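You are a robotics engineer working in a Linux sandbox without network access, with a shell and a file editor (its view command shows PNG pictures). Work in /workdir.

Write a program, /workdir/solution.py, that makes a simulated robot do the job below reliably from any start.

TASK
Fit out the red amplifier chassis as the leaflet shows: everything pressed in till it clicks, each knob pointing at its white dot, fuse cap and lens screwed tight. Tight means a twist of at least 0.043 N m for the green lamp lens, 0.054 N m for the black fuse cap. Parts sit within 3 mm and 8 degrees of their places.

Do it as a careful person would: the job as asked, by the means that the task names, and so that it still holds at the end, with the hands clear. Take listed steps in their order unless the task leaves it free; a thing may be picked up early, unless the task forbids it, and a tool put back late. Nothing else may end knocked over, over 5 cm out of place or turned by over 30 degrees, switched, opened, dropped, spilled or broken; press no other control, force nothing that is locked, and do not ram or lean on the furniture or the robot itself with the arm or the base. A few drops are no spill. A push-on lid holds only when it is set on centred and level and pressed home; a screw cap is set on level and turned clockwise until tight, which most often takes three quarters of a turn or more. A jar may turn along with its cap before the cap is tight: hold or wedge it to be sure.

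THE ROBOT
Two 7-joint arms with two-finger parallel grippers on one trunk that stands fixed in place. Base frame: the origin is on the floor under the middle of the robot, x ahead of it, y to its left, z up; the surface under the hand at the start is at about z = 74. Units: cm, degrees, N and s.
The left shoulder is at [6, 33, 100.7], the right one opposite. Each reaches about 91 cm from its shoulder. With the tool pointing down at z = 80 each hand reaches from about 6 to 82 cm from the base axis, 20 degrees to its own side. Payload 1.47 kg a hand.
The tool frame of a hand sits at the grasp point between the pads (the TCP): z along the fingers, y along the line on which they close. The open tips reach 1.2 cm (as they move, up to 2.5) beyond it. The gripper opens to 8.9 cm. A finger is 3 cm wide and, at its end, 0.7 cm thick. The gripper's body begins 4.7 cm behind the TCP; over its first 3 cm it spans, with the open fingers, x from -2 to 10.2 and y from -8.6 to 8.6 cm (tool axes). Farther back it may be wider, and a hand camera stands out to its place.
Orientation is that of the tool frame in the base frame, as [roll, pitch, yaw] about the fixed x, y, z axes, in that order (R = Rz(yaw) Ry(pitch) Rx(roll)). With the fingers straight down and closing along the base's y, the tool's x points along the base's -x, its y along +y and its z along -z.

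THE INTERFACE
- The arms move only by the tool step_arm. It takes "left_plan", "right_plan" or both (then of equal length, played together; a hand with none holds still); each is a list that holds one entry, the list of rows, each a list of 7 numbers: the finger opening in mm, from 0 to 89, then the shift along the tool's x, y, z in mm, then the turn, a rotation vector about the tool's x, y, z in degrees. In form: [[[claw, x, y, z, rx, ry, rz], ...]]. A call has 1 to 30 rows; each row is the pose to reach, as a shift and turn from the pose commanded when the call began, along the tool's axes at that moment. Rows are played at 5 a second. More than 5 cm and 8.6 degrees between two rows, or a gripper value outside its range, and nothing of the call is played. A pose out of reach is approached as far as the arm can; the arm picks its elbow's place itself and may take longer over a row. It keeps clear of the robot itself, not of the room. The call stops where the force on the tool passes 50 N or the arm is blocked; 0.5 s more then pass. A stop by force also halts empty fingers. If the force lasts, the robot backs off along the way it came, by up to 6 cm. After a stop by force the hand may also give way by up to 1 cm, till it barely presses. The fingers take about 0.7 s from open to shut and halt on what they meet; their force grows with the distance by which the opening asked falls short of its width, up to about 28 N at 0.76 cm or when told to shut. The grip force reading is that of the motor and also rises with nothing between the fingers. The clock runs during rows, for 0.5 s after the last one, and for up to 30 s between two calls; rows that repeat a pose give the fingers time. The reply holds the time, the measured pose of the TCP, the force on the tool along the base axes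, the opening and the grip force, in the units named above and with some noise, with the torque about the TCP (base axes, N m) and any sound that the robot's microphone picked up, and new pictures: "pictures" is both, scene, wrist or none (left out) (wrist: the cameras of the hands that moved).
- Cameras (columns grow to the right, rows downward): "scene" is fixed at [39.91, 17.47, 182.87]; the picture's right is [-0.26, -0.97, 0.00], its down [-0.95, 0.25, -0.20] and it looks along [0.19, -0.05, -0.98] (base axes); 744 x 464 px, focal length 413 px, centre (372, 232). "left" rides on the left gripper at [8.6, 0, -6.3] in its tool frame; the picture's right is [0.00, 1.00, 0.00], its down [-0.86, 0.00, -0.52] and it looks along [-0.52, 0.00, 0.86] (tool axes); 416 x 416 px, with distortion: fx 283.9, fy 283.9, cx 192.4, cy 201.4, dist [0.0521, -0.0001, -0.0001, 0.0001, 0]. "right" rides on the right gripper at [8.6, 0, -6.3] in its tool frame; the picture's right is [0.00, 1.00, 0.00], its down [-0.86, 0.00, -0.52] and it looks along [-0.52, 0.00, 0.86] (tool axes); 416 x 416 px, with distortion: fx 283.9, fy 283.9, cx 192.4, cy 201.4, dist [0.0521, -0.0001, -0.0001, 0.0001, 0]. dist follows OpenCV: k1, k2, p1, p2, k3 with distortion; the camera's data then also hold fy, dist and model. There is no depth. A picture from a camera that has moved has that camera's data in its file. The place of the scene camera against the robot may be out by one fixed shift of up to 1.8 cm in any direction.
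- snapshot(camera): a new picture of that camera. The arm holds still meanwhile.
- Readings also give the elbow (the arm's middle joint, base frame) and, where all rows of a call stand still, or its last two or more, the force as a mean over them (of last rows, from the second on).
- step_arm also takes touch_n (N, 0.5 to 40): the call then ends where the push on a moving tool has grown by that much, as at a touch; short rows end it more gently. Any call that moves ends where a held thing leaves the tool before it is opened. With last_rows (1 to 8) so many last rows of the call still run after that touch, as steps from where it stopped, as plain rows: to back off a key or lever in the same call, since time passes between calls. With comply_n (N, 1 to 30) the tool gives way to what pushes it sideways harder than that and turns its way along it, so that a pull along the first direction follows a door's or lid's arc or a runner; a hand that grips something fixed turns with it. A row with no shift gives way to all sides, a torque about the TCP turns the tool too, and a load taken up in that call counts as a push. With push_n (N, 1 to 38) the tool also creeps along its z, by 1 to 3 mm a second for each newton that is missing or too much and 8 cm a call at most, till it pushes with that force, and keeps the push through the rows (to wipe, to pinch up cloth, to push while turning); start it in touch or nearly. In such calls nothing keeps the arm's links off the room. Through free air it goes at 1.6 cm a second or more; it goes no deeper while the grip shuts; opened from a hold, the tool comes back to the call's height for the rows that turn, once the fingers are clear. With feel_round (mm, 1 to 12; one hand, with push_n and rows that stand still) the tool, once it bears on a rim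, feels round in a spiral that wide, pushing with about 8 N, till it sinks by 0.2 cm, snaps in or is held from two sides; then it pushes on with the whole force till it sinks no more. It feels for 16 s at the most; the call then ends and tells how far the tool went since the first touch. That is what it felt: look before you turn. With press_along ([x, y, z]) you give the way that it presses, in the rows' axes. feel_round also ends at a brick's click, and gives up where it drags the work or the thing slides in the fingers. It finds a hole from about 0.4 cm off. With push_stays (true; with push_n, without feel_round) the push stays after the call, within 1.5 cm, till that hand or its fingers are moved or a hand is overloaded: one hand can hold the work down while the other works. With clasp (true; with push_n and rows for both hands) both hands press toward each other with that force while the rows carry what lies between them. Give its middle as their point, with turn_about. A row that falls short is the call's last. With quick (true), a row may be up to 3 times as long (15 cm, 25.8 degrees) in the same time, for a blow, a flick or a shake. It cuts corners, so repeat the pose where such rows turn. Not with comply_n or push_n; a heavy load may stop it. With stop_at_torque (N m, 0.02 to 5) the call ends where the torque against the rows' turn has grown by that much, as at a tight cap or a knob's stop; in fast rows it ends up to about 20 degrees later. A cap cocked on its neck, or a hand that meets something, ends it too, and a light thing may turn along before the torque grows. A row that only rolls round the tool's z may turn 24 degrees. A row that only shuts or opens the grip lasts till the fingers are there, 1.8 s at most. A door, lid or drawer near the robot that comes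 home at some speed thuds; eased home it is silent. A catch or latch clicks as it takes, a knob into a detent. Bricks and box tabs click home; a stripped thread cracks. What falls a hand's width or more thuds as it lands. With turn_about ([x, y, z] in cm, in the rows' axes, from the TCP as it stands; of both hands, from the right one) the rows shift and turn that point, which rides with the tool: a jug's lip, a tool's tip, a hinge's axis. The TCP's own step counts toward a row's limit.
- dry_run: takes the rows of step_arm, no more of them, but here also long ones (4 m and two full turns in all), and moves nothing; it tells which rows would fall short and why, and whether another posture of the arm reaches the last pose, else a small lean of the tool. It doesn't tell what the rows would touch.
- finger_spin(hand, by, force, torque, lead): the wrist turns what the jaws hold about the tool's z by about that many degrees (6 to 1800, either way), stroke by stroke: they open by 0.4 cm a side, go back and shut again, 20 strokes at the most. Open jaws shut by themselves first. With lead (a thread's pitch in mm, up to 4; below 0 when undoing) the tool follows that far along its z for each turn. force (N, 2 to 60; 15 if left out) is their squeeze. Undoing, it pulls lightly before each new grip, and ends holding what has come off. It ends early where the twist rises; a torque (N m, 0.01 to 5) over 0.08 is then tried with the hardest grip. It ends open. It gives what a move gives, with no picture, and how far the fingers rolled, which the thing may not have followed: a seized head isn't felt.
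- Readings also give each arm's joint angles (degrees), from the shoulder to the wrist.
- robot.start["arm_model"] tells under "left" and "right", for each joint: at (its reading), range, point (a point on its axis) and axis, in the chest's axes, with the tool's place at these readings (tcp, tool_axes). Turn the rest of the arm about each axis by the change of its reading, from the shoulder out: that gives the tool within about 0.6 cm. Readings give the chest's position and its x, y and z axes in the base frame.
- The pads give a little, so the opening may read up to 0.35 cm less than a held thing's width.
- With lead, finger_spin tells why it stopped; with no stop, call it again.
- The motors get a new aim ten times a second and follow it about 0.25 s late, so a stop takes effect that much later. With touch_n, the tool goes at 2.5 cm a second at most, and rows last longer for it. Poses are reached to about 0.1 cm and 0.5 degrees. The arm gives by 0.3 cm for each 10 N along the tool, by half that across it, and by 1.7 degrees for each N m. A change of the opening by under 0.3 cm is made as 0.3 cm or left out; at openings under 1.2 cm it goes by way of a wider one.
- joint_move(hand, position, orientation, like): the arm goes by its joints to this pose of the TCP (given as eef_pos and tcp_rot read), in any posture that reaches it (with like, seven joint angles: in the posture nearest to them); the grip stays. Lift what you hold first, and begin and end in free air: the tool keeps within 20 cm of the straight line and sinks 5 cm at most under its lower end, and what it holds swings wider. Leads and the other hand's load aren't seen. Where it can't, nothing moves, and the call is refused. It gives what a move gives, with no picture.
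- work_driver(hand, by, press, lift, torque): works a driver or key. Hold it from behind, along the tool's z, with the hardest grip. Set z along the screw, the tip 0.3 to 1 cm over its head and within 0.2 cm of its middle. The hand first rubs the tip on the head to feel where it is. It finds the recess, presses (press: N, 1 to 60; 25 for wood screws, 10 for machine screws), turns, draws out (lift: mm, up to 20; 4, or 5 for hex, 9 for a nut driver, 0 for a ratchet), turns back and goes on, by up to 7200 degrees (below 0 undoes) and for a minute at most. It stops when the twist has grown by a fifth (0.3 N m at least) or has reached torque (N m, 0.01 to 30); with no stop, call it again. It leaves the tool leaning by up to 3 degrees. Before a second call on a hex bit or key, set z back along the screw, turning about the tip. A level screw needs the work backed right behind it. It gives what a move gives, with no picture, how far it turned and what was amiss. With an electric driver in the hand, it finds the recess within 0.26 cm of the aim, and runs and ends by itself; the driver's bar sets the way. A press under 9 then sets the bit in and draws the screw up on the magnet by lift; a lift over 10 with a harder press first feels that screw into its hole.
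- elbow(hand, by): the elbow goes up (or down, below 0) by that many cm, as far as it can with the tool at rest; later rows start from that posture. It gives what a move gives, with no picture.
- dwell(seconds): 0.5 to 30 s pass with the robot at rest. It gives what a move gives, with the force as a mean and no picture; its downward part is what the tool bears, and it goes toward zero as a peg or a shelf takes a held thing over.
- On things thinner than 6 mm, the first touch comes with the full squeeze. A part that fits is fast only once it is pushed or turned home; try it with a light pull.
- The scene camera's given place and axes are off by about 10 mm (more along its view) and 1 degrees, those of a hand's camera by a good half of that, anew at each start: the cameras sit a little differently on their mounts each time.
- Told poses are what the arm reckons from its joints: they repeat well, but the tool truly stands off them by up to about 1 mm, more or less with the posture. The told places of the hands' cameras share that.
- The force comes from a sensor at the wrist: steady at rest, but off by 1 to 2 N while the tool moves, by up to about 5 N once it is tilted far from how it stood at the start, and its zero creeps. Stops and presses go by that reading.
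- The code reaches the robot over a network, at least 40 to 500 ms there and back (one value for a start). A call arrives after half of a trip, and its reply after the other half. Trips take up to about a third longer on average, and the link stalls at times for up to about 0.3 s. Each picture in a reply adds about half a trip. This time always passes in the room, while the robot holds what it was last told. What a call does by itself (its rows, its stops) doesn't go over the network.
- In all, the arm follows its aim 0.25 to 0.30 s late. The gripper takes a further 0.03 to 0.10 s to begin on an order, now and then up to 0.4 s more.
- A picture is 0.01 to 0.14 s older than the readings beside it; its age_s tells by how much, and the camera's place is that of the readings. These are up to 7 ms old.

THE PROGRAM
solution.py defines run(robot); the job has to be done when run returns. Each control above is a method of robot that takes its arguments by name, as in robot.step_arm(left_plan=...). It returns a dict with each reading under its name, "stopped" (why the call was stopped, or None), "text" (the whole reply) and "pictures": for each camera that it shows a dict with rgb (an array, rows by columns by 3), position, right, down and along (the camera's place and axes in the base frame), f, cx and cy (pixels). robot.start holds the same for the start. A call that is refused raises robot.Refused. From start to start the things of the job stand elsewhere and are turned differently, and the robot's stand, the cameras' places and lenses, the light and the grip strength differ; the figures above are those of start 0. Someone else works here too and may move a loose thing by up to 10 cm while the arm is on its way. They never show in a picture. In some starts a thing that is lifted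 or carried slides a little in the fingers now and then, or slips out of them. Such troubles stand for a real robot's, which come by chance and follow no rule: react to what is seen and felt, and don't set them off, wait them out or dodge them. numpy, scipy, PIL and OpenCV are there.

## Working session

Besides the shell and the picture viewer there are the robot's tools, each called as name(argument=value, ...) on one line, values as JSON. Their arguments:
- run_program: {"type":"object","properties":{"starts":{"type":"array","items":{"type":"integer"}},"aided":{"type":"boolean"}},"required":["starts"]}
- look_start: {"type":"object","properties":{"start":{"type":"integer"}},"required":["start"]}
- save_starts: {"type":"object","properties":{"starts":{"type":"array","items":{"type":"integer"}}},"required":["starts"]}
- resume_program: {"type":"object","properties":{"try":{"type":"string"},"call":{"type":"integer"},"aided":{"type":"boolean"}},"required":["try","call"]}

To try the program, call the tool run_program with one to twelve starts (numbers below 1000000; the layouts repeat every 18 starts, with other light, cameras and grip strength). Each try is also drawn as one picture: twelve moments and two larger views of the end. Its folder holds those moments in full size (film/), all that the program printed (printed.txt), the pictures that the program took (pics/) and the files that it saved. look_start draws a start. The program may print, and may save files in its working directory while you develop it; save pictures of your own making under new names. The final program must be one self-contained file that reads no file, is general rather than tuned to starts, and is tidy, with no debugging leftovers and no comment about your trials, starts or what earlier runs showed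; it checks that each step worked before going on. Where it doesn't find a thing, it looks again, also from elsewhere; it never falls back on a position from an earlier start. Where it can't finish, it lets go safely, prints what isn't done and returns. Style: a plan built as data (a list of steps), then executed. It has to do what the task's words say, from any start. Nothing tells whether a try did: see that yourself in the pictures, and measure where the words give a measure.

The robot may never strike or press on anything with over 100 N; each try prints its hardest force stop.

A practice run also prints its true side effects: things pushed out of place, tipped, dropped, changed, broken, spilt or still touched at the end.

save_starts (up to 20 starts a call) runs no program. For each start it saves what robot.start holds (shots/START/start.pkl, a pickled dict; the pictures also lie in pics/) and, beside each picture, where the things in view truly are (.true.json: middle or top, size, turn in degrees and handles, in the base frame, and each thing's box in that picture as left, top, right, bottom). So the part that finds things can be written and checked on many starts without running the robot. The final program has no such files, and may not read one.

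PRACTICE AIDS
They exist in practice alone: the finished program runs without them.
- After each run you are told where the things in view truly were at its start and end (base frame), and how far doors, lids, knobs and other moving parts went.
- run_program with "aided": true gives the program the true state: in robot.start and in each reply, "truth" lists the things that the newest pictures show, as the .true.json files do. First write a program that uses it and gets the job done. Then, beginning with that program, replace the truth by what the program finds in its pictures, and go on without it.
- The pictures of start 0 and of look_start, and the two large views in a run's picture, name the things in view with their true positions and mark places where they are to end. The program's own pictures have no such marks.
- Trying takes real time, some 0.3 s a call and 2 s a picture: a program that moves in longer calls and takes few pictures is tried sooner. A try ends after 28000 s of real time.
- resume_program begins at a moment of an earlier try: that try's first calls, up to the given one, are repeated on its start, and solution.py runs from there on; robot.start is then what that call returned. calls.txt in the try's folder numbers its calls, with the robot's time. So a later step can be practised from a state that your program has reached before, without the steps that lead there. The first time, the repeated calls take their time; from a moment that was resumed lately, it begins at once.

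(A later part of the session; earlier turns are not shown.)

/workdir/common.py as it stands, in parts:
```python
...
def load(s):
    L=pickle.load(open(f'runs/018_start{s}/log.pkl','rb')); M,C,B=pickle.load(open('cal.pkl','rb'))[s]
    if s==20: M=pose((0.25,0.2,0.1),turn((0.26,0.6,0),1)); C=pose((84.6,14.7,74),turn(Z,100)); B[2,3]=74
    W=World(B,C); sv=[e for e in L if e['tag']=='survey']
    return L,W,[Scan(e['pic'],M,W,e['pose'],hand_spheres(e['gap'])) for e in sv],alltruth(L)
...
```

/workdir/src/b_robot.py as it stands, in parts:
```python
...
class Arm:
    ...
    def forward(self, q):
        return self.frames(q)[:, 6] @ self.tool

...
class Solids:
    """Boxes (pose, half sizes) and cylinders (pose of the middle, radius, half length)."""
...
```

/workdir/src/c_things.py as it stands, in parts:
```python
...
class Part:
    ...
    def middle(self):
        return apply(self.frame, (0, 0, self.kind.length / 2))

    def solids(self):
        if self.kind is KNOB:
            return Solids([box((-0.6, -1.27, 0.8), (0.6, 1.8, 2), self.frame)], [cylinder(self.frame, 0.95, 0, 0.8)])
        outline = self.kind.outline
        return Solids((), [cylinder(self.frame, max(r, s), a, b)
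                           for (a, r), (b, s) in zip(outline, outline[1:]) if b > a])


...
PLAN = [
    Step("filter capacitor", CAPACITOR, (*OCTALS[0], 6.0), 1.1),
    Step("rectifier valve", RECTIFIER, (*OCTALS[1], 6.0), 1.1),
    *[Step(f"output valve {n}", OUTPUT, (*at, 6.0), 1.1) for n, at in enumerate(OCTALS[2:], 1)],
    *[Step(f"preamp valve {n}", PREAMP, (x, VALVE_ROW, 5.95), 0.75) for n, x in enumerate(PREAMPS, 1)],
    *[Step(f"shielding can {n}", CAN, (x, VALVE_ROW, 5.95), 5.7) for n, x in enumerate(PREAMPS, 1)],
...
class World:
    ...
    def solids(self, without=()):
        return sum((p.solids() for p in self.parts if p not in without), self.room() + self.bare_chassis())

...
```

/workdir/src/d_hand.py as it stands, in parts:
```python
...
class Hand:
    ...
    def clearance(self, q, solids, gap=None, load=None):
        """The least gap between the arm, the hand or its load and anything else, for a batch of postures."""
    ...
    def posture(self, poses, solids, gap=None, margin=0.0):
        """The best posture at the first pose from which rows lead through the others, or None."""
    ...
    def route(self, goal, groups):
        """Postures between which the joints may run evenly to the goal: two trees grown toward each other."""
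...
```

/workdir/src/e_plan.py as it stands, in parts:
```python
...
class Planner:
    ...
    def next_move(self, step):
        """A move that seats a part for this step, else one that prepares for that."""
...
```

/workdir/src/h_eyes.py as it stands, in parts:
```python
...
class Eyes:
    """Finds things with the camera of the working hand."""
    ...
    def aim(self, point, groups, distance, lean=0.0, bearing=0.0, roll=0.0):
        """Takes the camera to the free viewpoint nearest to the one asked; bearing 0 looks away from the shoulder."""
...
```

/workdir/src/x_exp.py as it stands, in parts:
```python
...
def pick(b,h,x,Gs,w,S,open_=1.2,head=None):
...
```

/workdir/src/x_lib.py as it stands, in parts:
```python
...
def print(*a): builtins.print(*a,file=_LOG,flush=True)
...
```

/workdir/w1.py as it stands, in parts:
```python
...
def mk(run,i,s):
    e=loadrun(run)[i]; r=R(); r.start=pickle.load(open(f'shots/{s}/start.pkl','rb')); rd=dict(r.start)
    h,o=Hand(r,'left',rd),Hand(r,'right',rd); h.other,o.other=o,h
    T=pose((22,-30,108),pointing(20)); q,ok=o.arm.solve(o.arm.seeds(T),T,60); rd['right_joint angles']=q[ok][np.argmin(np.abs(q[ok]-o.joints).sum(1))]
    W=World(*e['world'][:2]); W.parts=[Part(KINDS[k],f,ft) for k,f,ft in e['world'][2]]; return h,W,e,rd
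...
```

```bash
cd /workdir; cat src/e_plan.py
```

```text
# ---------------------------------------------------------------- planning grasps

@dataclass(eq=False)
class Grasp:
    tool: np.ndarray        # in the part's frame
    width: float            # between the pads
    cost: float = 0.0
    firm: bool = True       # fit to stand the part up or to press it home


@dataclass
class Goal:
    """Frames of which a part is to take one: from rise above, and with room to be turned clockwise by sweep."""
    frames: list
    rise: float
    sweep: int = 0
    prices: object = 0.0
    place: str = "bench"


@dataclass
class Visit:
    """From the posture q, the tool comes straight down to the pose tool, with the part at frame."""
    frame: np.ndarray
    tool: np.ndarray
    goal: Goal
    gap: float              # of the open fingers
    q: np.ndarray


@dataclass
class Move:
    part: Part
    grasp: Grasp
    pick: Visit
    put: Visit


PICK_PLAYS, PUT_PLAYS = (1.5, 0.8), (1.0,)     # by how much the fingers open wider than the part
HANDLE_WIDTH = 4.7      # of a transformer, by which the chassis is pulled
GYRATION = 15.0         # how far from its middle the chassis rubs on the bench, on average


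def upright_grasps(kind):
    """Grasps of a standing part; the fingers lean toward its x, or along a knob's blade."""
    out = []
    for n, low in enumerate(kind.lows):
        for lean in (0, 8, 12, 15, 18, 22, 26, 30, 40, 50, 60):
            axes = pointing(0, lean)
            corner = np.array([np.interp(lean, (0, 15, 45, 90), (-1.5, -0.55 if kind in (LENS, CAP) else -1.0, 0, 1.0)), 0, low])
            centre = corner + 1.5 * axes[:, 0] - tip_reach(kind.width) * axes[:, 2]
            for roll in (0, 180):
                for yaw in (90, -90) if kind is KNOB else (0,):
                    tool = pose(-0.4 * Y * (kind is KNOB), turn(Z, yaw)) @ pose(centre, pointing(0, lean, roll))
                    out.append(Grasp(tool, kind.width, (lean / 40) ** 2 + 0.5 * n + roll / 400))
    return out


def lying_grasp(kind, middle, depth, lean, roll):
    """A grasp across a lying part, whose x points down, with the pads' lowest corner by depth under its axis."""
    axes, tip = pointing(0, lean), tip_reach(kind.width)
    centre = max(depth, 0.2) * X - 1.5 * np.sign(axes[0, 0]) * axes[:, 0] - tip * axes[:, 2]
    heights = np.linspace(-6, 6, 241)
    x, _, z = ((np.outer(heights, Z) - centre) @ axes).T
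    on_pad = (np.abs(x) < 1.5) & (np.abs(z - tip + PAD_LENGTH / 2) < PAD_LENGTH / 2)
    return pose(centre + (min(depth - 0.2, 0), 0, middle - heights[on_pad].mean()), pointing(0, lean, roll))


def lying_grasps(kind):
    """Grasps of a lying part: deep ones across it; for tight places shallow ones, ones at an end and from end to end."""
    out = []
    height, slope = kind.rest
    spare = min(0.25, kind.width / 4)
    for n, middle in enumerate(kind.middles):
        deepest = height + middle * np.sin(np.radians(slope)) - spare
        for depth in [deepest] + [d for d in (0.75, 0.3, -0.15) if d < deepest - 0.25 and (d > 0 or height > 1.5)]:
            for lean in (30, 38, 45, 52, 58, 64, 72, 90, 105, 120, 135) if depth > 0 else (90,):
                cost = abs(lean - 45) / 40 + 0.5 * n + 2 * (deepest - depth) + 2 * (depth < 0)
                out += [Grasp(lying_grasp(kind, middle, depth, lean, roll), kind.width, cost, depth >= min(deepest, 0.7))
                        for roll in (0, 180)]
    depths = height - spare, min(0.45, height - spare)
    barrel = [z for z, radius in kind.outline if abs(2 * radius - kind.width) < 0.1]
    for depth, middle, roll in lattice(depths, (barrel[0] - 0.3, barrel[-1] + 0.3) if len(barrel) > 1 else (), (0, 180)):
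        if all(radius < kind.width / 2 + 0.05 for z, radius in kind.outline if abs(z - middle) < 1.8):
            centre = (depth - tip_reach(kind.width), 0, middle)
            out.append(Grasp(pose(centre, pointing(0, 90, roll)), kind.width, 3.5 - depth, False))
    for depth, aside, roll in lattice(depths, (0, -0.9, 0.9) if kind.length < 7.5 else (), (0, 180)):
        centre = (depth - tip_reach(kind.length), aside, kind.length / 2)
        out.append(Grasp(pose(centre, np.c_[Y, Z, X] @ turn(Z, roll)), kind.length, 4 + abs(aside) - depth, False))
    return out


def trailing(chassis, handle, way, length):
    """The frames that the chassis slides through, cm by cm, as its handle is pulled this way."""
    frames = [chassis]
    for _ in range(length):
        lever = frames[-1][:3, :3] @ (*handle, 0)
        spin = np.degrees(np.cross(lever, way)[2] / (GYRATION ** 2 + lever @ lever))
        frames.append(nudged(frames[-1], (*way[:2], spin), (*handle, 0))[0])
    return np.array(frames[1:])


class Planner:
    def __init__(self, hand, world):
        self.hand, self.world = hand, world

    def outward(self, place):
        return heading(place - self.hand.arm.shoulder)

    def alike(self, kind, frame, rise, **more):
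        """The goal of all frames that stand for this pose of a part."""
        z = frame[:3, 2]
        if kind is KNOB:
            return Goal([frame], rise, **more)
        if abs(z[2]) > 0.8:
            yaws = self.outward(frame[:3, 3]) + np.arange(0, 360, 5 if more.get("sweep") else 15)
            return Goal([along(frame[:3, 3], z) @ pose(R=turn(Z, yaw)) for yaw in yaws], rise, **more)
        x, tilts = unit(z * z[2] - Z), np.array([0, -8, 8, -16, 16, -25, 25, -33, 33, -42, 42])
        frames = [pose(frame[:3, 3], np.c_[x, np.cross(z, x), z] @ turn(Z, tilt)) for tilt in tilts]
        return Goal(frames, rise, prices=np.abs(tilts) / 15, **more)

    def options(self, kind, grasps, goal, solids, plays):
        """For each grasp, the goal's frames where the hand has room: (cost, frame, opening), best first."""
        count = len(goal.frames)
        frames, holds = np.tile(goal.frames, (len(grasps), 1, 1)), np.repeat([g.tool for g in grasps], count, 0)
        tools, widths = frames @ holds, np.repeat([g.width for g in grasps], count)
        cost, gaps = np.full(len(tools), np.inf), np.zeros(len(tools))
        for width in set(widths):
            for n, play in enumerate(plays):
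                opening = min(max(width, kind.girth) + play, 8.9)
                stations = [(opening, lift, 0) for lift in np.r_[0, 0.7, 1.5:goal.rise:1.5, goal.rise]] + [(width, 0, 0)]
                stations += [(opening, 0, angle) for angle in range(10, goal.sweep + 1, 10)]
                fine = np.flatnonzero(self.hand.arm.within_reach(tools) & (widths == width) & np.isinf(cost))
                for gap, lift, angle in stations:
                    spheres = hand_spheres(gap)
                    spheres[:BODY, 3] -= 0.2
                    at = pose(lift * Z) @ frames[fine] @ pose(R=turn(Z, -angle)) @ holds[fine]
                    fine = fine[solids.clearance(carried(at, spheres), spheres[:, 3]) > 0.25]
                cost[fine], gaps[fine] = 0.6 * n, opening
        out = unit((frames[:, :3, 3] - self.hand.arm.shoulder) * (1, 1, 0))
        x, _, z = (out[:, None] @ tools[:, :3, :3])[:, 0].T
        cost += 0.5 * (1 - x) + 1.5 * (np.hypot(*tools[:, :2, 2].T) - z)
        cost, gaps = cost.reshape(-1, count) + goal.prices, gaps.reshape(-1, count)
        return [[(c[k], goal.frames[k], g[k]) for k in np.argsort(c) if np.isfinite(c[k])] for c, g in zip(cost, gaps)]

    def visit(self, grasp, options, goal, solids):
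        for _, frame, gap in options[:4] + options[4::len(options) // 5 + 1]:
            tool = frame @ grasp.tool
            poses = [shifted(tool, h * Z) for h in np.linspace(goal.rise, -0.4, int(goal.rise / 2) + 2)]
            poses += [frame @ pose(R=turn(Z, -angle)) @ grasp.tool for angle in range(10, goal.sweep + 1, 10)]
            q = self.hand.posture(poses, solids, gap)
            if q is not None:
                return Visit(frame, tool, goal, gap, q)
        return None

    def put(self, kind, grasp, goal, solids):
        return goal.frames and self.visit(grasp, self.options(kind, [grasp], goal, solids, PUT_PLAYS)[0], goal, solids)

    def grasps(self, kind, standing):
        """The grasps that keep the gripper's body off the part."""
        own = Part(kind, np.eye(4)).solids()
        grasps = upright_grasps(kind) if standing else lying_grasps(kind)
        bodies = np.array([apply(g.tool, hand_spheres(g.width)[BODY:, :3]) for g in grasps])
        return [g for g, room in zip(grasps, own.clearance(bodies, hand_spheres(2)[BODY:, 3])) if room > 0.1]

    def transfer(self, part, goal, without=()):
        """The move that brings the part to one of the goal's frames, or None."""
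        if not goal.frames:
            return None
        kind, solids = part.kind, self.world.solids((part, *without))
        source = self.alike(kind, part.frame, 6.0 if part.stands else 5.0)
        grasps = [g for g in self.grasps(kind, part.stands) if g.firm or goal.frames[0][2, 2] < 0.8]
        picks = {g: found for g, found in zip(grasps, self.options(kind, grasps, source, solids, PICK_PLAYS)) if found}
        grasps = sorted(picks, key=lambda g: g.cost + picks[g][0][0])
        for batch in (grasps[n:n + 24] for n in range(0, len(grasps), 24)):
            puts = {g: found for g, found in zip(batch, self.options(kind, batch, goal, solids, PUT_PLAYS)) if found}
            for grasp in sorted(puts, key=lambda g: g.cost + picks[g][0][0] + puts[g][0][0]):
                pick = self.visit(grasp, picks[grasp], source, solids)
                put = pick and self.visit(grasp, puts[grasp], goal, solids)
                if put:
                    return Move(part, grasp, pick, put)
        return None

    def seats(self, step):
        """The goals that stand for the step's seat; for a screwed part, one for each length of stroke."""
        return [self.alike(step.kind, self.world.seat(step), step.travel + 2.5, sweep=sweep, place="seat")
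                for sweep in ((60, 40, 30, 20) if step.way == "screw" else (0,))]

    def free_places(self, part, upright, away_from=None):
        """A goal of roomy places for a part: in the rack or on the bench top, where it is easily taken up again."""
        kind, world, shoulder = part.kind, self.world, self.hand.arm.shoulder
        solids = sum((p.solids() for p in world.parts if p is not part), world.bare_chassis())
        if upright and kind.holes:
            holes = np.array([hole for other in KINDS if other.pins == kind.pins for hole in world.holes(other)])
            holes = holes[has_room(kind, holes, solids, -0.3) & (np.linalg.norm(holes[:, :3, 3] - part.frame[:3, 3], axis=1) > 1)]
            return Goal([frame for hole in holes for frame in self.alike(kind, hole, 0).frames], kind.pins + 3, place="rack")
        places = apply(world.bench, lattice(np.arange(-7.5, 30, 1.5), np.arange(-8, 52, 1.5), [0]))
        places = places[np.linalg.norm((places - shoulder)[:, :2], axis=1) < (70 if upright else 77)]
        places = places[np.linalg.norm((places - (away_from or part).middle)[:, :2], axis=1) > (12 if away_from else 2)]
        solids += Solids(world.room().boxes[1:]) + world.reserved
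        frames, prices = [], []
        for yaw in range(-180, 180, 30):
            rests = np.array([pose(p, turn(Z, self.outward(p) + yaw + 90)) if upright else lying(kind, p, self.outward(p) + yaw + 180)
                              for p in places])
            room = solids.clearance(carried(rests, kind.spheres), kind.spheres[:, 3])
            price = np.where(room > 0.8, 4 - room + np.abs(np.linalg.norm((places - shoulder)[:, :2], axis=1) - 56) / 20, np.inf)
            if not upright:
                spheres = hand_spheres(kind.girth + 1.5)
                for lean in (38, 58):
                    tools = rests @ lying_grasp(kind, kind.middles[0], 0.5, lean, 0)
                    price += 1.5 * (solids.clearance(carried(tools, spheres), spheres[:, 3]) < 0.5)
            price += abs(np.sin(np.radians(yaw))) if kind is KNOB else 0 if upright else abs(yaw) / 25
            for _ in range(10):
                best = np.argmin(price)
                if np.isfinite(price[best]):
                    frames.append(rests[best])
                    prices.append(price[best])
                    price[np.linalg.norm(places - places[best], axis=1) < 2.5] = np.inf
        return Goal(frames, 3.5, prices=np.array(prices))

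    def way_on(self, part, without=()):
        """A move that stands the part up, or else lays it where it is easier to take."""
        upright = self.free_places(part, True)
        move = self.transfer(part, upright, without)
        return move or (not part.stands and self.transfer(part, self.free_places(part, False), without))

    def next_move(self, step):
        """A move that seats a part for this step, else one that prepares for that."""
        parts = sorted(self.world.loose(step.kind), key=lambda part: not part.stands)
        if not parts:
            raise Trouble(f"no {step.kind.name} is to be found")
        move = self.first_move((self.transfer(part, goal) for goal in self.seats(step) for part in parts),
                               map(self.way_on, parts), map(self.make_room, parts), self.tidying())
        if move is None:
            raise Trouble(f"the hand has no way to the {step.kind.name}")
        return move

    @staticmethod
    def first_move(*choices):
        return next((move for moves in choices for move in moves if move), None)

    def tidying(self):
        """Moves that stand lying parts up, which makes room on the bench."""
        return (self.transfer(part, self.free_places(part, True)) for part in self.world.loose() if not part.stands)

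    def make_room(self, part):
        """A move that takes away a neighbour which hinders the part."""
        gaps = {other: other.solids().clearance(carried(part.frame[None], part.kind.spheres), part.kind.spheres[:, 3])[0]
                for other in self.world.loose() if other is not part}
        near = [other for other in sorted(gaps, key=gaps.get) if gaps[other] < 3.9]
        culprits = [other for other in near if self.way_on(part, [other])]
        for other in culprits + [other for other in near if other not in culprits]:
            move = self.transfer(other, self.free_places(other, other.stands, part))
            if move:
                return move
        return None

    def clearing_move(self):
        """A move that takes a part out of the chassis's way, or None where that is free."""
        world = self.world
        gaps = {part: world.reserved.clearance(carried(part.frame[None], part.kind.spheres), part.kind.spheres[:, 3])[0]
                for part in world.loose() if not (part.stands and part.kind.holes)}
        near = [part for part in sorted(gaps, key=gaps.get) if gaps[part] < (0.7 if part.stands else 3.5)]
        move = self.first_move(map(self.way_on, near), map(self.make_room, near))
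        if move is None and any(gaps[part] < 0.5 for part in near):
            raise Trouble("a part lies in the chassis's way")
        return move

    def seatable(self, step, chassis):
        """Whether the step can be done, with all earlier ones done, where the chassis stands at this frame."""
        world = World(self.world.bench, chassis)
        world.parts = [Part(earlier.kind, world.seat(earlier), True) for earlier in PLAN[:PLAN.index(step)]]
        goal, solids, grasps = Planner(self.hand, world).seats(step)[-1], world.solids(), self.grasps(step.kind, True)
        options = self.options(step.kind, grasps, goal, solids, PUT_PLAYS)
        return any(found and self.visit(grasp, found, goal, solids) for grasp, found in zip(grasps, options))

    def reach_limits(self):
        """For each step, the distance from the shoulder that its seat may have; None where all are near enough."""
        limits, needs = [], []
        for step in PLAN:
            way = (self.hand.arm.shoulder - self.world.seat(step)[:3, 3]) * (1, 1, 0)
            nearer = (d for d in np.r_[-0.15, 0.6:15] if self.seatable(step, shifted(self.world.chassis, d * unit(way))))
            needs.append(next(nearer, 15))
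            limits.append(np.linalg.norm(way) - (needs[-1] + 0.8 if needs[-1] > 0 else -2))
        log('needs', np.array(needs))  #L
        return np.array(limits) if max(needs) > 0 else None

    def pulls(self, limits):
        """Pulls at the transformers that bring the seats within their limits: (handle, frames of the chassis)."""
        world, shoulder = self.world, self.hand.arm.shoulder
        outline = np.r_[lattice(np.linspace(-22, 22, 23), (-10, 10), [1]), lattice((-22, 22), np.linspace(-10, 10, 11), [1])]
        seats, fixed = np.array([step.seat for step in PLAN]), Solids(world.room().boxes[1:4])

        def cost(pulls):
            end = pulls[-1][1][-1] if pulls else world.chassis
            beyond = np.linalg.norm((apply(end, seats) - shoulder)[:, :2], axis=1) - limits
            return np.maximum(beyond, 0).sum() + sum(0.4 + 0.03 * len(frames) for _, frames in pulls)

        plans = [[]]
        for _ in range(3):
            for plan in list(plans):
                start = plan[-1][1][-1] if plan else world.chassis
                for handle in TRANSFORMERS:
                    if np.linalg.norm((apply(start, (*handle, 0)) - shoulder)[:2]) > 76:
                        continue
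                    for angle in range(-60, 61, 12):
                        frames = trailing(start, handle, start[:3, :3] @ level(90 + angle), 12)
                        count = np.cumprod(fixed.clearance(carried(frames, outline), np.zeros(len(outline))) > 0.5).sum()
                        plans += [plan + [(handle, frames[:n])] for n in range(1, count + 1)]
            plans = sorted(plans, key=cost)[:12]
        return plans[0]

    def handle_grip(self, handle):
        """A way down to a grip across a transformer, or None."""
        chassis, solids = self.world.chassis, self.world.solids()
        for lean in (0, 7, 14, 20):
            for roll in (90, -90):
                axes = pointing(heading(-chassis[:3, 1]), lean, roll)
                tips = apply(chassis, (*handle, DECK + 0.7 + 4.2 * np.sin(np.radians(lean))))
                tool = pose(tips - (tip_reach(HANDLE_WIDTH) - 1.5) * axes[:, 2] + 1.5 * Z, axes)
                q = self.hand.posture([shifted(tool, h * Z) for h in (7, 3.5, 0)], solids, HANDLE_WIDTH + 3)
                if q is not None:
                    return Visit(chassis, tool, Goal([], 7.0), HANDLE_WIDTH + 3, q)
        return None
```

```bash
cd /workdir; cat src/i_job.py src/x_log.py; cat lv.py w1.py
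```

```text
# ---------------------------------------------------------------- the job

class Job:
    def __init__(self, robot):
        readings = dict(robot.start)
        self.hand, self.spare = (Hand(robot, side, readings) for side in HANDS)
        self.hand.other, self.spare.other = self.spare, self.hand
        self.eyes = Eyes(self.hand)
        self.mishaps = (Trouble, robot.Refused)
        self.world = self.planner = None
        self.part = self.grasp = None       # what the hand holds, and how
        self.zero = None                    # the wrench on the tool just before it came down

    def prepare(self):
        self.hand.grip(8.9)
        self.spare.go([pose((22, -30, 108), pointing(20))], UNSEEN)
        self.world = self.eyes.find_bench()
        self.planner = Planner(self.hand, self.world)
        self.eyes.survey()

    def draw_near(self):
        """Pulls the chassis nearer where some of its seats are out of reach."""
        world, planner = self.world, self.planner
        for _ in range(5):
            limits = planner.reach_limits()
            pulls = [] if limits is None else planner.pulls(limits)
            if not pulls:
                break
            world.reserved = Solids([box(*CHASSIS, frame) for _, frames in pulls for frame in frames])
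            self.handle(planner.clearing_move)
            self.pull(*pulls[0])
        world.reserved = Solids()

    def pull(self, handle, frames):
        hand, world = self.hand, self.world
        grip = self.planner.handle_grip(handle)
        if grip is None:
            raise Trouble("the chassis cannot be gripped")
        hand.grip(grip.gap)
        hand.swing(grip.q, world.solids())
        zero = hand.wrench(1)
        if hand.approach(grip.tool, 0.5, 5) > 0.5 or abs(hand.grip(0) - HANDLE_WIDTH - 0.4) > 1.2:
            raise Trouble("the fingers missed the transformer")
        note(hand, f'handle {handle} {len(frames)} {(frames[-1] - world.chassis)[:2, 3]}')  #L
        hold = inverse(world.chassis) @ hand.pose
        for frame in frames:
            for _ in range(6):
                distance = apart(hand.pose, frame @ hold)[0]
                if distance < 0.3 or np.linalg.norm(hand.force(zero)) > 42:
                    break
                hand.move(between(hand.pose, frame @ hold, min(1, 0.7 / distance)), 0.15)
            note(hand, f'pulled {distance:.2f}')  #L
            if distance > 0.8:
                break
        hand.ease(zero)
        moved = hand.pose @ inverse(hold)
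        world.move_chassis(pose((*moved[:2, 3], world.chassis[2, 3]), turn(Z, heading(moved[:3, 0]))))
        hand.grip(grip.gap)
        hand.shift(grip.goal.rise * Z, 1.0)
        self.eyes.locate_chassis(moved=True)
        log('  now', world.chassis[:2, 3], heading(world.chassis[:3, 0]).round(1), 'wanted', frames[-1][:2, 3], heading(frames[-1][:3, 0]).round(1))  #L

    @property
    def held_frame(self):
        return self.hand.pose @ inverse(self.grasp.tool)

    def holds(self):
        return abs(self.hand.gap - self.grasp.width) < 0.35 and self.hand.read("grasp_force") > 8

    def check_hold(self):
        if not self.holds():
            raise Trouble(f"the {self.part.kind.name} slipped from the fingers")

    def take(self, move, scans):
        """Picks the part up, after a last look at it."""
        hand, part, pick = self.hand, move.part, move.pick
        hand.grip(pick.gap)
        hand.swing(pick.q, self.world.solids())
        planned = part.frame
        if not self.eyes.still_there(part, scans):
            self.eyes.examine(part)
            if apart(part.frame, planned)[0] > 0.5:
                raise Trouble(f"the {part.kind.name} has been moved")
            hand.swing(pick.q, self.world.solids())
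        tool = part.frame @ inverse(planned) @ pick.tool
        hand.move(shifted(tool, pick.goal.rise * Z))
        short = hand.approach(shifted(tool, 1.5 * Z), 0.5, 5)
        short = hand.approach(tool, 0.25, 5) if short < 0.3 else np.inf
        if short > 0.3:
            raise Trouble(f"the fingers met something beside the {part.kind.name}")
        hand.grip(move.grasp.width - 1)
        note(hand, f'grip short {short:.2f}')  #L
        sag = inverse(tool) @ hand.pose
        self.part, self.grasp = part, Grasp(move.grasp.tool @ pose(sag[:3, 3] * (1, 0, 1)), move.grasp.width)
        if not self.holds():
            self.part = None
            raise Trouble(f"the {part.kind.name} is not between the pads")
        self.world.parts.remove(part)
        hand.load = np.c_[apply(inverse(self.grasp.tool), part.kind.spheres[:, :3]), part.kind.spheres[:, 3]]
        hand.shift(2 * Z, 0.6)
        hand.move(shifted(tool, pick.goal.rise * Z), 1.2)
        self.check_hold()

    def lower(self, put, travel):
        """Brings the held part down on its place until it bears; tells how high over that its foot is then."""
        hand, tool = self.hand, put.frame @ self.grasp.tool
        hand.clicked = False
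        hand.swing(put.q, self.world.solids())
        hand.move(shifted(tool, put.goal.rise * Z))
        self.zero = hand.wrench(1)
        self.eyes.picture(); log('  held', held(self))  #L
        self.check_hold()
        if hand.approach(shifted(tool, (travel + 0.6) * Z), 0.3, 4) < 0.2:
            hand.approach(shifted(tool, -0.5 * Z), 0.15, 3)
        self.check_hold()
        note(hand, f'touch {self.held_frame[:3, 3] - put.frame[:3, 3]}')  #L
        return self.height(put)

    def height(self, put):
        return self.held_frame[2, 3] - put.frame[2, 3]

    def feel_in(self, put):
        self.hand.feel_in(9, 0.45)
        note(self.hand, f'feel {self.held_frame[:3, 3] - put.frame[:3, 3]}')  #L
        return self.height(put)

    def release(self, put, fitted=False):
        hand, part = self.hand, self.part
        hand.ease(self.zero)
        hand.grip(put.gap)
        part.frame, part.fitted = put.frame, fitted
        self.world.parts.append(part)
        self.part, hand.load = None, np.zeros((0, 4))
        hand.shift(2 * Z, 0.7)
        hand.shift((put.goal.rise - 2) * Z, 1.5)

    def set_down(self, put):
        """Puts the held part on the bench top or into the rack."""
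        sinks = self.part.kind.pins if put.goal.place == "rack" else 0.0
        height = self.lower(put, sinks)
        for _ in range(2):
            if sinks and height > 0.45:
                self.feel_in(put)
                height = self.push(put, 14)
        if height > (0.45 if sinks else 1.0):
            raise Trouble(f"the {self.part.kind.name} does not come down on its place")
        self.release(put)

    def handle(self, next_move):
        """Makes the moves that next_move gives, until there is none or one to a seat: there it ends holding the part."""
        examined = {}
        for _ in range(20):
            move = next_move()
            if move is None:
                return None
            if move.part not in examined:
                examined[move.part] = self.eyes.examine(move.part)
                continue
            log('==', move.part.kind.name, move.part.middle, 's' if move.part.stands else 'l', gtag(move), '->', move.put.goal.place, move.put.frame[:3, 3], move.put.goal.sweep or '')  #L
            self.take(move, examined.pop(move.part))
            if move.put.goal.place == "seat":
                return move.put
            self.set_down(move.put)
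        raise Trouble("no good grasp is to be had")

    def push(self, put, force):
        """Presses the held part down with up to this force, and with half of it while it is still on a rim."""
        hand, centre = self.hand, (self.hand.pose[:3, 3] + (put.frame @ self.grasp.tool)[:3, 3]) / 2
        for _ in range(22):
            height = self.height(put)
            if hand.clicked or not -0.7 < height < 2 or hand.force(self.zero)[2] > force * (0.5 if height > 0.6 else 1):
                break
            hand.bear_down(self.zero, centre)
            note(hand, f'push {self.held_frame[:3, 3] - put.frame[:3, 3]}')  #L
        return self.height(put)

    def press(self, step, put):
        hand = self.hand
        self.lower(put, step.travel)
        for attempt in range(4):
            if attempt:
                hand.ease(self.zero)
                self.feel_in(put)
            self.push(put, 34)
            if hand.clicked:
                return
        raise Trouble(f"the {step.name} does not click home")

    def drop(self, step, put):
        if self.lower(put, step.travel) > 0.8 and self.feel_in(put) > 0.8:
            raise Trouble(f"the {step.name} does not go into its holder")

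    def screw(self, step, put):
        hand, axis, sweep = self.hand, put.frame[:3, 3], put.goal.sweep
        if self.lower(put, step.travel) > 0.52 and self.feel_in(put) > 0.6:
            raise Trouble(f"the {step.name} does not sit on its thread")
        home, turned, resisted = put.frame @ self.grasp.tool, 0.0, False
        while turned < 2000:
            start = hand.pose
            if resisted and self.twist(step, axis):
                break
            resisted = not hand.turn_down(axis, sweep - apart(start, hand.pose)[1], stop_at_torque=0.08)
            if turned == 0:  #L
                hand.shift(0.15 * Z); note(hand, f'pull test {hand.force(self.zero)}'); hand.shift(-0.15 * Z)  #L
            turned += apart(start, hand.pose)[1]
            if resisted: note(hand, f'stop {turned:.0f}')  #L
            hand.grip(put.gap)
            hand.move(home)
            hand.move(home)
            self.zero = hand.wrench() if resisted else self.zero
            hand.grip(step.kind.width - 1)
            self.check_hold()
        log('  turned', round(turned))  #L
        if not 250 < turned < 2000:
            raise Trouble(f"the {step.name} does not run on its thread")

    def twist(self, step, axis):
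        """Turns the gripped part on by little steps; True once it takes clearly more than the step's torque."""
        hand = self.hand
        for _ in range(5):
            hand.turn_down(axis, 2)
            force, torque = (hand.wrench() - self.zero) @ hand.pose[:3, :3].T
            twist = torque[2] + np.cross(hand.pose[:3, 3] - axis, force)[2] / 100
            log('    twist', round(twist, 3))  #L
            if twist > step.torque + 0.07:
                return True
        return False

    def let_go(self, rise):
        """Empties the hand safely and lifts it clear."""
        hand = self.hand
        if self.part and not self.holds():
            self.part, hand.load = None, np.zeros((0, 4))
        if not self.part:
            hand.grip(hand.gap + 0.8)
        hand.shift(rise * Z, 1.0)
        if self.part and self.holds():
            part, solids = self.part, self.world.solids()
            goals = (self.planner.free_places(part, upright) for upright in (False, True) if upright or part.kind.rest)
            put = next(filter(None, (self.planner.put(part.kind, self.grasp, goal, solids) for goal in goals)), None)
            if put is None:
                raise Trouble(f"no place to put the {part.kind.name} down")
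            self.set_down(put)
        self.part, hand.load = None, np.zeros((0, 4))
        hand.climb(self.eyes.unsurveyed())
        hand.grip(8.9)

    def fit(self, step):
        self.eyes.locate_chassis()
        if not self.planner.seatable(step, self.world.chassis):
            self.draw_near()
        put = self.handle(lambda: self.planner.next_move(step))
        getattr(self, step.way)(step, put)
        part = self.part
        self.release(put, fitted=True)
        try:
            self.eyes.inspect(step)
        except Trouble:
            part.fitted = False
            raise
        log('  RESULT', step.name, result(self, part))  #L

    def persist(self, action, rise=6.0):
        """Does something, and after a mishap tidies up and does it anew."""
        for attempt in range(4):
            try:
                if attempt:
                    self.let_go(rise)
                    self.eyes.survey()
                return action()
            except self.mishaps as mishap:
                log('TROUBLE', mishap); note(self.hand, 'then'); self.eyes.picture(); log('     ', f'#{len(PICS) - 1}')  #L
                last = mishap
        raise last


def run(robot):
    job, done = Job(robot), 0
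    try:
        job.prepare()
        job.persist(job.draw_near)
        for step in PLAN:
            job.persist(lambda: job.fit(step), max(6.0, step.travel + 2.5))
            done += 1
    except job.mishaps as mishap:
        print(f"Stopped: {mishap}. Not done: {', '.join(step.name for step in PLAN[done:])}.")
        if job.planner:
            with suppress(*job.mishaps):
                job.let_go(8)
    finally:  #L
        dump()  #L

import pickle, builtins, time, json
_LOG=open('log.txt','w'); PICS=[]; TRUTH=[[]]; T0=time.time()
def log(*a): builtins.print(*a,file=_LOG,flush=True)
np.set_printoptions(precision=2,suppress=True,linewidth=170)
def note(h,tag):
    st=h.readings; s=h.side
    log(' ',tag,'t',st['clock'],st[s+'_eef_pos'],'F',st[s+'_wrist_force'],'T',st[s+'_ft_torque'],'gap',st[s+'_finger_gap'],st[s+'_grasp_force'],(st['stopped'] or '').partition('): ')[2][:50])
NAMES={'capacitor':CAPACITOR,'rectifier':RECTIFIER,'output':OUTPUT,'preamp':PREAMP,'shielding':CAN,'cartridge':FUSE,'lens':LENS,'fuse cap':CAP,'knob':KNOB}
def kindof(x): return next((v for n,v in NAMES.items() if n in x['name']),None)
def keep(eyes):
    h=eyes.hand; r=h.readings; t=r.get('truth') or []
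    TRUTH[0]=t+[o for o in TRUTH[0] if not any(o['name']==x['name'] and (np.linalg.norm(np.subtract(o['centre'],x['centre']))<1 or 'chassis' in x['name']) for x in t)]
    p=dict(r['pictures'][h.side]); w=eyes.world; log(f'      #{len(PICS)}') if 0 else 0
    PICS.append(dict(pic={k:v for k,v in p.items() if k!='rgb'},truth=t,pose=h.pose,gap=h.gap,mount=eyes.mount,t=r['clock'],load=h.load,
                     world=w and (w.bench,w.chassis,[(KINDS.index(q.kind),q.frame,q.fitted) for q in w.parts]),png=cv2.imencode('.png',np.asarray(p['rgb']))[1]))
def near(kind,c):
    return min([x for x in TRUTH[0] if kindof(x) is kind],key=lambda x:np.linalg.norm(c-x['centre']),default=None)
def off(p):
    c=p.middle+(0.28*p.frame[:3,1] if p.kind is KNOB else 0); x=near(p.kind,c)
    return f"#{len(PICS)-1} err {c-x['centre'] if x else ''}"
def choff(w):
    x=next((x for x in TRUTH[0] if 'chassis' in x['name']),None)
    return f"err {w.chassis[:2,3]-x['centre'][:2]} {wrap(heading(w.chassis[:3,0])-x['yaw']):.1f}" if x else ''
def held(job):
    p=Part(job.part.kind,job.held_frame); x=near(p.kind,p.middle); return off(p)+(f" tilt {x['tilt']}" if x else '')
def result(job,p):
    x=near(p.kind,p.middle); return off(p)+(f" tilt {x['tilt']} yaw {wrap(x['yaw']-heading(job.world.chassis[:3,0])):.0f}" if x else '')+f" real {time.time()-T0:.0f}s"
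def dump(): pickle.dump(PICS,open('log.pkl','wb'))
def gtag(m):
    g=m.grasp; t=np.degrees(np.arcsin(m.pick.frame[2,1]))
    return ('E' if g.width!=m.part.kind.width else f"{np.degrees(np.arccos(min(1,-g.tool[2,2]))):.0f}"+('' if g.firm else 'w'))+(f't{t:.0f}' if abs(t)>3 else '')
import sys,re,glob
f=glob.glob(f'runs/{sys.argv[1]}')[0]+'/log.txt'; L=open(f).read().split('\n')
a=next((i for i,l in enumerate(L) if re.search(sys.argv[2],l)),0) if len(sys.argv)>2 else 0
n=int(sys.argv[3]) if len(sys.argv)>3 else 999; skip=sys.argv[4] if len(sys.argv)>4 else 'confirm|last look|  chassis|grip short|held|can ends|push|twist|inspect'
out=[]
for l in L[a:]:
    if re.search(skip,l): continue
    l=re.sub(r' t [\d.]+ \[[^]]*\]','',l); l=re.sub(r'T \[[^]]*\]','',l); l=re.sub(r'the force on the tool changed.*','TOUCH',l); l=re.sub(r'the force on the tool passed.*','50N',l); l=re.sub('it sank.*','SANK',l); l=re.sub('the torque.*','TQ',l)
    l=re.sub(r'F \[([^]]*)\]',lambda m:'F'+','.join(str(round(float(x))) for x in m.group(1).split(',')),l); l=re.sub(r' +',' ',l).replace('[ ','[').replace(' ]',']').strip()[:150]; l=re.sub(r'(?<![\d.])0\.','.',l)
    l=re.sub(r'gap (\S+) \S+',r'g\1',l); l=re.sub(r' real \d+s','',l)
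    if l.startswith(('==','TROUBLE')) or not out: out.append(l)
    else: out[-1]+=' | '+l
print('\n'.join(out[:n]))
from mock2 import *
exec(open('src/h_eyes.py').read())
def mk(run,i,s):
    e=loadrun(run)[i]; r=R(); r.start=pickle.load(open(f'shots/{s}/start.pkl','rb')); rd=dict(r.start)
    h,o=Hand(r,'left',rd),Hand(r,'right',rd); h.other,o.other=o,h
    T=pose((22,-30,108),pointing(20)); q,ok=o.arm.solve(o.arm.seeds(T),T,60); rd['right_joint angles']=q[ok][np.argmin(np.abs(q[ok]-o.joints).sum(1))]
    W=World(*e['world'][:2]); W.parts=[Part(KINDS[k],f,ft) for k,f,ft in e['world'][2]]; return h,W,e,rd
if __name__=='__main__':
  for run,i in (('026_start14',64),('026_start14',85),('026_start14',128),('026_start12',82),('026_start12',84),('026_start11',67)):
    h,W,e,rd=mk(run,i,0); T=e['pose']; S=np.r_[h.arm.seeds(T),np.random.default_rng(0).uniform(h.arm.low,h.arm.high,(300,7))]
    q,ok=h.arm.solve(S,T,80); q=q[ok]; c=h.arm.spheres(q)[0]; gap=W.bench[1,3]+57.1-(c[...,1]+ARM_SPHERES[:,4]); 
    print(run,i,T[:3,3],T[:3,2],T[:3,0],'wall',(W.bench[1,3]+57.1).round(1),'best gap',gap.min(1).max().round(1),'sphere',gap[np.argmax(gap.min(1))].argmin(),q[np.argmax(gap.min(1))].round(0))
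```

```bash
cd /workdir; ls runs | tail -12; ls runs/026_start14; head -c 1500 runs/026_start14/calls.txt; grep -c . runs/026_start14/calls.txt; grep -i -m5 "refus" runs/026_start14/calls.txt; grep -n -i "block" runs/026_start1[1-5]/calls.txt | cut -c1-260
```

```text
024_start25
025_start10
025_start4
025_start7
026_start11
026_start12
026_start13
026_start14
026_start15
026_start16
026_start17
026_start2
calls.txt
film
film.png
log.pkl
log.txt
pics
printed.txt
solution.py
1 1.6 s step_arm
2 4.2 s joint_move
3 7.5 s joint_move
4 10.1 s joint_move
5 11.5 s joint_move
6 14.3 s joint_move
7 17.1 s joint_move
8 18.8 s dwell
9 19.2 s snapshot
10 22.4 s joint_move
11 24.1 s dwell
12 24.5 s snapshot
13 27.8 s joint_move
14 29.4 s dwell
15 29.9 s snapshot
16 32.8 s joint_move
17 34.2 s joint_move
18 35.9 s dwell
19 36.3 s snapshot
20 38.1 s joint_move
21 40.7 s joint_move
22 42.4 s dwell
23 42.8 s snapshot
24 45.7 s joint_move
25 48.5 s joint_move
26 50.2 s joint_move
27 52.0 s dwell
28 52.4 s snapshot
29 54.9 s joint_move
30 57.0 s joint_move
31 58.7 s dwell
32 59.1 s snapshot
33 61.1 s joint_move
34 63.8 s joint_move
35 66.5 s joint_move
36 68.2 s dwell
37 68.6 s snapshot
38 71.1 s joint_move
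39 72.8 s dwell
40 73.3 s snapshot
41 75.9 s joint_move
42 79.4 s joint_move
43 81.1 s dwell
44 81.5 s snapshot
45 84.3 s joint_move
46 86.9 s joint_move
47 88.5 s dwell
48 89.0 s snapshot
49 91.1 s joint_move
50 92.9 s dwell
51 93.3 s snapshot
52 95.2 s joint_move
53 96.9 s dwell
54 97.3 s snapshot
55 99.2 s joint_move
56 100.9 s dwell
57 101.4 s snapshot
58 103.5 s joint_move
59 105.2 s dwell
60 105.7 s snapshot
61 107.4 s joint_move
62 109.2 s dwell
63 109.5 s snapshot
64 111.6 s joint_move
65 113.4 s dwell
66 113.8 s snapshot
67 115.6 s joint_move
68 117.3 s dwell
69 117.7 s snapshot
70 120.5 s joint_move
71 122.2 s joint_move
72 124.0 s dwell
73 124.4 s snapshot
74 127.1 s joint_move
75 128.8 s dwell
76 129.3 s snapshot
77 131.2 s joint_move
78 133.0 s dwel705
```

```bash
cd /workdir; cat mock2.py; python3 - <<'E'
import pickle
s=pickle.load(open('shots/0/start.pkl','rb'))
print(s['arm_model']['left']['range'])
E
nproc; free -g
```

```text
from common import *
for f in ('d_hand','e_plan'): exec(compile(open(f'/workdir/src/{f}.py').read(),f'/workdir/src/{f}.py','exec'))
from multiprocessing import Pool
WORLDS=pickle.load(open('worlds.pkl','rb'))
class R: pass
def setup(s):
    r=R(); r.start=pickle.load(open(f'shots/{s}/start.pkl','rb')); rd=dict(r.start)
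    h,o=Hand(r,'left',rd),Hand(r,'right',rd); h.other,o.other=o,h
    T=pose((22,-30,108),pointing(20)); q,ok=o.arm.solve(o.arm.seeds(T),T,60); rd['right_joint angles']=q[ok][np.argmin(np.abs(q[ok]-o.joints).sum(1))]
    B,C,P=WORLDS[s]; W=World(B.copy(),C.copy()); W.parts=[Part(KINDS[k],f.copy(),ft) for k,f,ft in P]
    return h,W,Planner(h,W),rd
def gtag(m):
    g=m.grasp; t=np.degrees(np.arcsin(m.pick.frame[2,1]))
    return ('E' if g.width!=m.part.kind.width else f"{np.degrees(np.arccos(min(1,-g.tool[2,2]))):.0f}"+('' if g.firm else 'w'))+(f't{t:.0f}' if abs(t)>3 else '')
def short(k): return k.name.split()[-1][:4] if k.name.split()[-1]!='valve' else k.name[:3]
def one(s):
    h,W,PL,rd=setup(s); out=[f'L{s}:']; t0=time.time()
    for _ in range(5):
        lim=PL.reach_limits(); pulls=[] if lim is None else PL.pulls(lim)
        if not pulls: out.append('' if lim is None else 'STILLFAR'); break
        W.reserved=Solids([box(*CHASSIS,f) for _,fs in pulls for f in fs])
        for _ in range(8):
            try: m=PL.clearing_move()
            except Trouble: out.append('!NOCLEAR'); break
            if not m: break
            m.part.frame=m.put.frame; out.append(f'[{short(m.part.kind)}{gtag(m)}>{m.put.goal.place[0]}]')
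        hd,fs=pulls[0]; g=PL.handle_grip(hd)
        out.append(f'PULL{len(pulls)}({hd[0]},{g and round(np.degrees(np.arccos(min(1,-g.tool[2,2]))))},{(fs[-1]-W.chassis)[:2,3].round(1)},{heading(fs[-1][:3,0]):.0f})'); W.move_chassis(fs[-1])
    W.reserved=Solids(); pickle.dump((W.bench,W.chassis),open(f'/tmp/ch{s}.pkl','wb'))
    for step in PLAN:
        o=short(step.kind)
        for n in range(5):
            try: m=PL.next_move(step)
            except Trouble as e:
                p=W.loose(step.kind)[0]; o+=f'!FAIL{apply(inverse(W.bench),p.middle)[:2].round(0)}{"s" if p.stands else "l"}'; p.frame=W.seat(step); p.fitted=True; break
            m.part.frame=m.put.frame; rd['left_joint angles']=m.put.q
            if m.put.goal.place=='seat': m.part.fitted=True; o+=f'{gtag(m)}'+(f'/{m.put.goal.sweep}' if step.torque else ''); break
            o+=f'[{"" if m.part.kind is step.kind else short(m.part.kind)}{gtag(m)}>{m.put.goal.place[0]}{"s" if m.part.stands else "l"}]'
        else:
            p=W.loose(step.kind)[0]; o+=f'!LOOP{apply(inverse(W.bench),p.middle)[:2].round(0)}'; p.frame=W.seat(step); p.fitted=True
        out.append(o)
    return ' '.join(out)+f' ({time.time()-t0:.0f}s)'
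if __name__=='__main__':
    for o in Pool(2).imap(one,[int(a) for a in sys.argv[1:]] or sorted(WORLDS)): print(o,flush=True)
[[-175.0, 175.0], [-116.0, 118.0], [-175.0, 175.0], [-3.0, 181.0], [-175.0, 175.0], [-95.0, 178.0], [-175.0, 175.0]]
2
               total        used        free      shared  buff/cache   available
Mem:               3           0           3           0           0           3
Swap:              0           0           0
```

```bash
cd /workdir; for s in 11 12 13 14 15; do echo "--- $s"; grep -n -B3 -A2 "TROUBLE" runs/026_start$s/log.txt | cut -c1-220 | grep -v "^--" | head -16; done
```

```text
--- 11
129-  inspect #64 0.38 [0.02 0.  ]
130-  RESULT preamp valve 2 #64 err [ 0.07 -0.05  0.05] tilt 0 yaw -1 real 469s
131-  chassis (array([0.  , 0.02]), np.float64(0.0)) err [-0.08 -0.04] 0.4
132:TROUBLE the arm was stopped on its way
133-  then t 577.4 [38.14, 40.68, 91.86] F [0.3, 0.9, -0.5] T [-0.1, 0.01, -0.07] gap 3.12 0.0 the arm was blocked (forearm on something outside)
134-      #67
172-  RESULT shielding can 1 #98 err [ 0.01 -0.06 -0.  ] tilt 0 yaw -85 real 671s
173-  chassis (array([0.01, 0.01]), np.float64(0.01)) err [-0.08 -0.04] 0.4
174-  confirm 0.62 [0.02 0.06] 0.8 #101 err [0.08 0.03 0.1 ]
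175:TROUBLE the shielding can is not where it was
176-  then t 837.2 [43.79, 41.25, 87.02] F [0.3, 0.6, -0.7] T [-0.06, -0.02, -0.05] gap 3.68 0.2 
177-      #102
246-  last look 0.89 [0.1 0. ]
247-  confirm 0.96 [0.   0.02] 0.0 #152 err 
248-  grip short 0.04 t 1524.2 [48.77, -11.97, 77.47] F [0.0, 0.4, 0.8] T [-0.04, 0.0, 0.0] gap 0.96 0.0 
249:TROUBLE the fuse cap is not between the pads
--- 12
173-  inspect #80 0.6 [0.02 0.  ]
174-  RESULT shielding can 1 #80 err [-0.03  0.03  0.05] tilt 0 yaw -84 real 737s
175-  chassis (array([ 0.02, -0.01]), np.float64(0.01)) err [-0.13  0.09] 0.1
176:TROUBLE the arm was stopped on its way
177-  then t 952.5 [39.82, 23.36, 88.42] F [-1.0, 1.1, 2.4] T [-0.12, 0.07, -0.1] gap 3.69 0.1 the arm was blocked (forearm on something outside)
178-      #82
179:TROUBLE the arm was stopped on its way
180-  then t 961.4 [40.93, 23.41, 89.25] F [-0.9, 0.9, 2.5] T [-0.11, 0.1, -0.1] gap 8.88 0.1 the arm was blocked; the commanded pose is now the
181-      #83
182:TROUBLE the arm was stopped on its way
183-  then t 971.1 [42.39, 23.31, 90.71] F [-1.2, 1.5, 2.7] T [-0.18, 0.08, -0.15] gap 8.88 0.0 the arm was blocked (forearm on something outside)
184-      #84
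--- 13
214-  last look 0.58 [0. 0.]
215-  confirm 1.03 [0. 0.] 0.0 #104 err [ 0.02 -0.09  0.09]
216-  grip short 0.06 t 1184.5 [52.52, 1.88, 78.54] F [0.3, 0.5, 0.2] T [-0.08, 0.06, 0.02] gap 0.65 27.3 
217:TROUBLE the arm was stopped on its way
218-  then t 1189.7 [66.96, 6.29, 88.79] F [0.9, 0.4, -0.2] T [-0.08, 0.14, 0.03] gap 0.0 20.5 the held thing left the tool; the commanded pose i
219-      #105
--- 14
111-  inspect #62 0.41 [0.15 0.  ]
112-  RESULT preamp valve 1 #62 err [ 0.05 -0.06  0.14] tilt 2 yaw -73 real 564s
113-  chassis (array([0.01, 0.01]), np.float64(0.06)) err [ 0.09 -0.07] 0.1
114:TROUBLE the arm was stopped on its way
115-  then t 728.2 [37.87, 25.18, 88.78] F [0.0, 1.0, 0.0] T [-0.13, -0.01, -0.07] gap 3.08 0.1 the arm was blocked (forearm on something outside)
116-      #64
119-   can ends 0.6
120-   can ends 0.66
121-  chassis (array([-0.01,  0.03]), np.float64(0.06)) err [ 0.09 -0.07] 0.1
122:TROUBLE the arm was stopped on its way
123-  then t 899.8 [37.84, 27.53, 87.89] F [-0.1, 0.8, 0.5] T [-0.11, 0.02, -0.05] gap 8.88 0.0 the arm was blocked (forearm on something outside)
124-      #85
127-   can ends 0.56
128-   can ends 0.67
129-  chassis (array([-0.02,  0.04]), np.float64(0.06)) err [ 0.09 -0.07] 0.1
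130:TROUBLE the arm was stopped on its way
--- 15
142-  held #75 err [ 0.06 -0.05  0.02] tilt 90
143-  touch [-0.01 -0.02 -0.01] t 803.0 [49.05, 47.13, 77.6] F [0.7, 0.3, 0.3] T [0.01, 0.09, 0.04] gap 2.04 26.0 the force on the tool changed by as much as was as
144-  confirm 0.64 [-0.18  0.04] 2.6 #77 err [ 0.11 -0.54  0.08]
145:TROUBLE the preamp valve is not where it was
146-  then t 820.1 [45.44, 46.2, 87.11] F [0.7, 0.1, -0.1] T [0.01, 0.11, 0.04] gap 3.08 0.0 
147-      #78
313-  last look 1.0 [0.06 0.63]
314-  confirm 1.03 [ 0.   -0.02] 0.0 #155 err [-0.06 -0.06  0.08]
315-  grip short 0.04 t 2336.3 [50.03, -0.21, 77.81] F [0.2, 0.5, 0.3] T [-0.05, 0.03, 0.02] gap 1.2 25.0 
316:TROUBLE the arm was stopped on its way
317-  then t 2340.8 [55.26, 4.14, 84.6] F [-1.7, -7.3, 0.1] T [0.86, -0.2, 0.05] gap 0.2 0.1 the held thing left the tool; the commanded pose i
318-      #156
```

```bash
cd /workdir; cat > w2.py <<'E'
from w1 import *
h,W,e,rd=mk('026_start14',63,14 if 0 else 0)
q=h.posture([e['pose']],W.solids()); print(q.round(0)); rd['left_joint angles']=q
rd['left_finger_gap']=3.08
PL=Planner(h,W); m=PL.next_move(PLAN[5]); print(m.part.middle.round(1), m.part.stands)
E=Eyes(h); E.world=W
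def sw(goal,*groups):
    r=h.route(goal,groups); print('route',[x.round(0).tolist() for x in r]); rd['left_joint angles']=goal; print(h.arm.forward(goal)[0,:3,3].round(1), h.clearance(goal,Solids()))
h.swing=sw
for roll in (-30,30): E.aim(m.part.middle,[W.solids()],22,10,2*roll,roll)
print(m.pick.q.round(0))
E
OMP_NUM_THREADS=1 python3 w2.py; sed -n '/^\S* 7[12][0-9]\./p' runs/026_start14/calls.txt | awk '{printf "%s:%s:%s ",$1,$2,substr($4,1,5)}'
```

```text
[-71. -15.  85. 137.  68.   9. -53.]
[41.8 26.2 75.2] False
route [[-24.0, -57.0, 65.0, 174.0, 78.0, 29.0, -8.0]]
[37.3 26.8 87.2] [0.08]
route [[-19.0, -62.0, 45.0, 161.0, 87.0, 41.0, -16.0], [-21.0, -46.0, 41.0, 174.0, 80.0, 32.0, -92.0]]
[37.4 27.3 87.2] [2.56]
[ -5.   4.   4. 138.  27.  55.  40.]
410:711.5:joint 411:713.2:dwell 412:713.7:snaps 413:716.5:joint 414:718.6:joint 415:720.7:joint 416:722.7:step_ 417:725.5:step_ 418:728.2:step_ 419:729.9:dwell 
```

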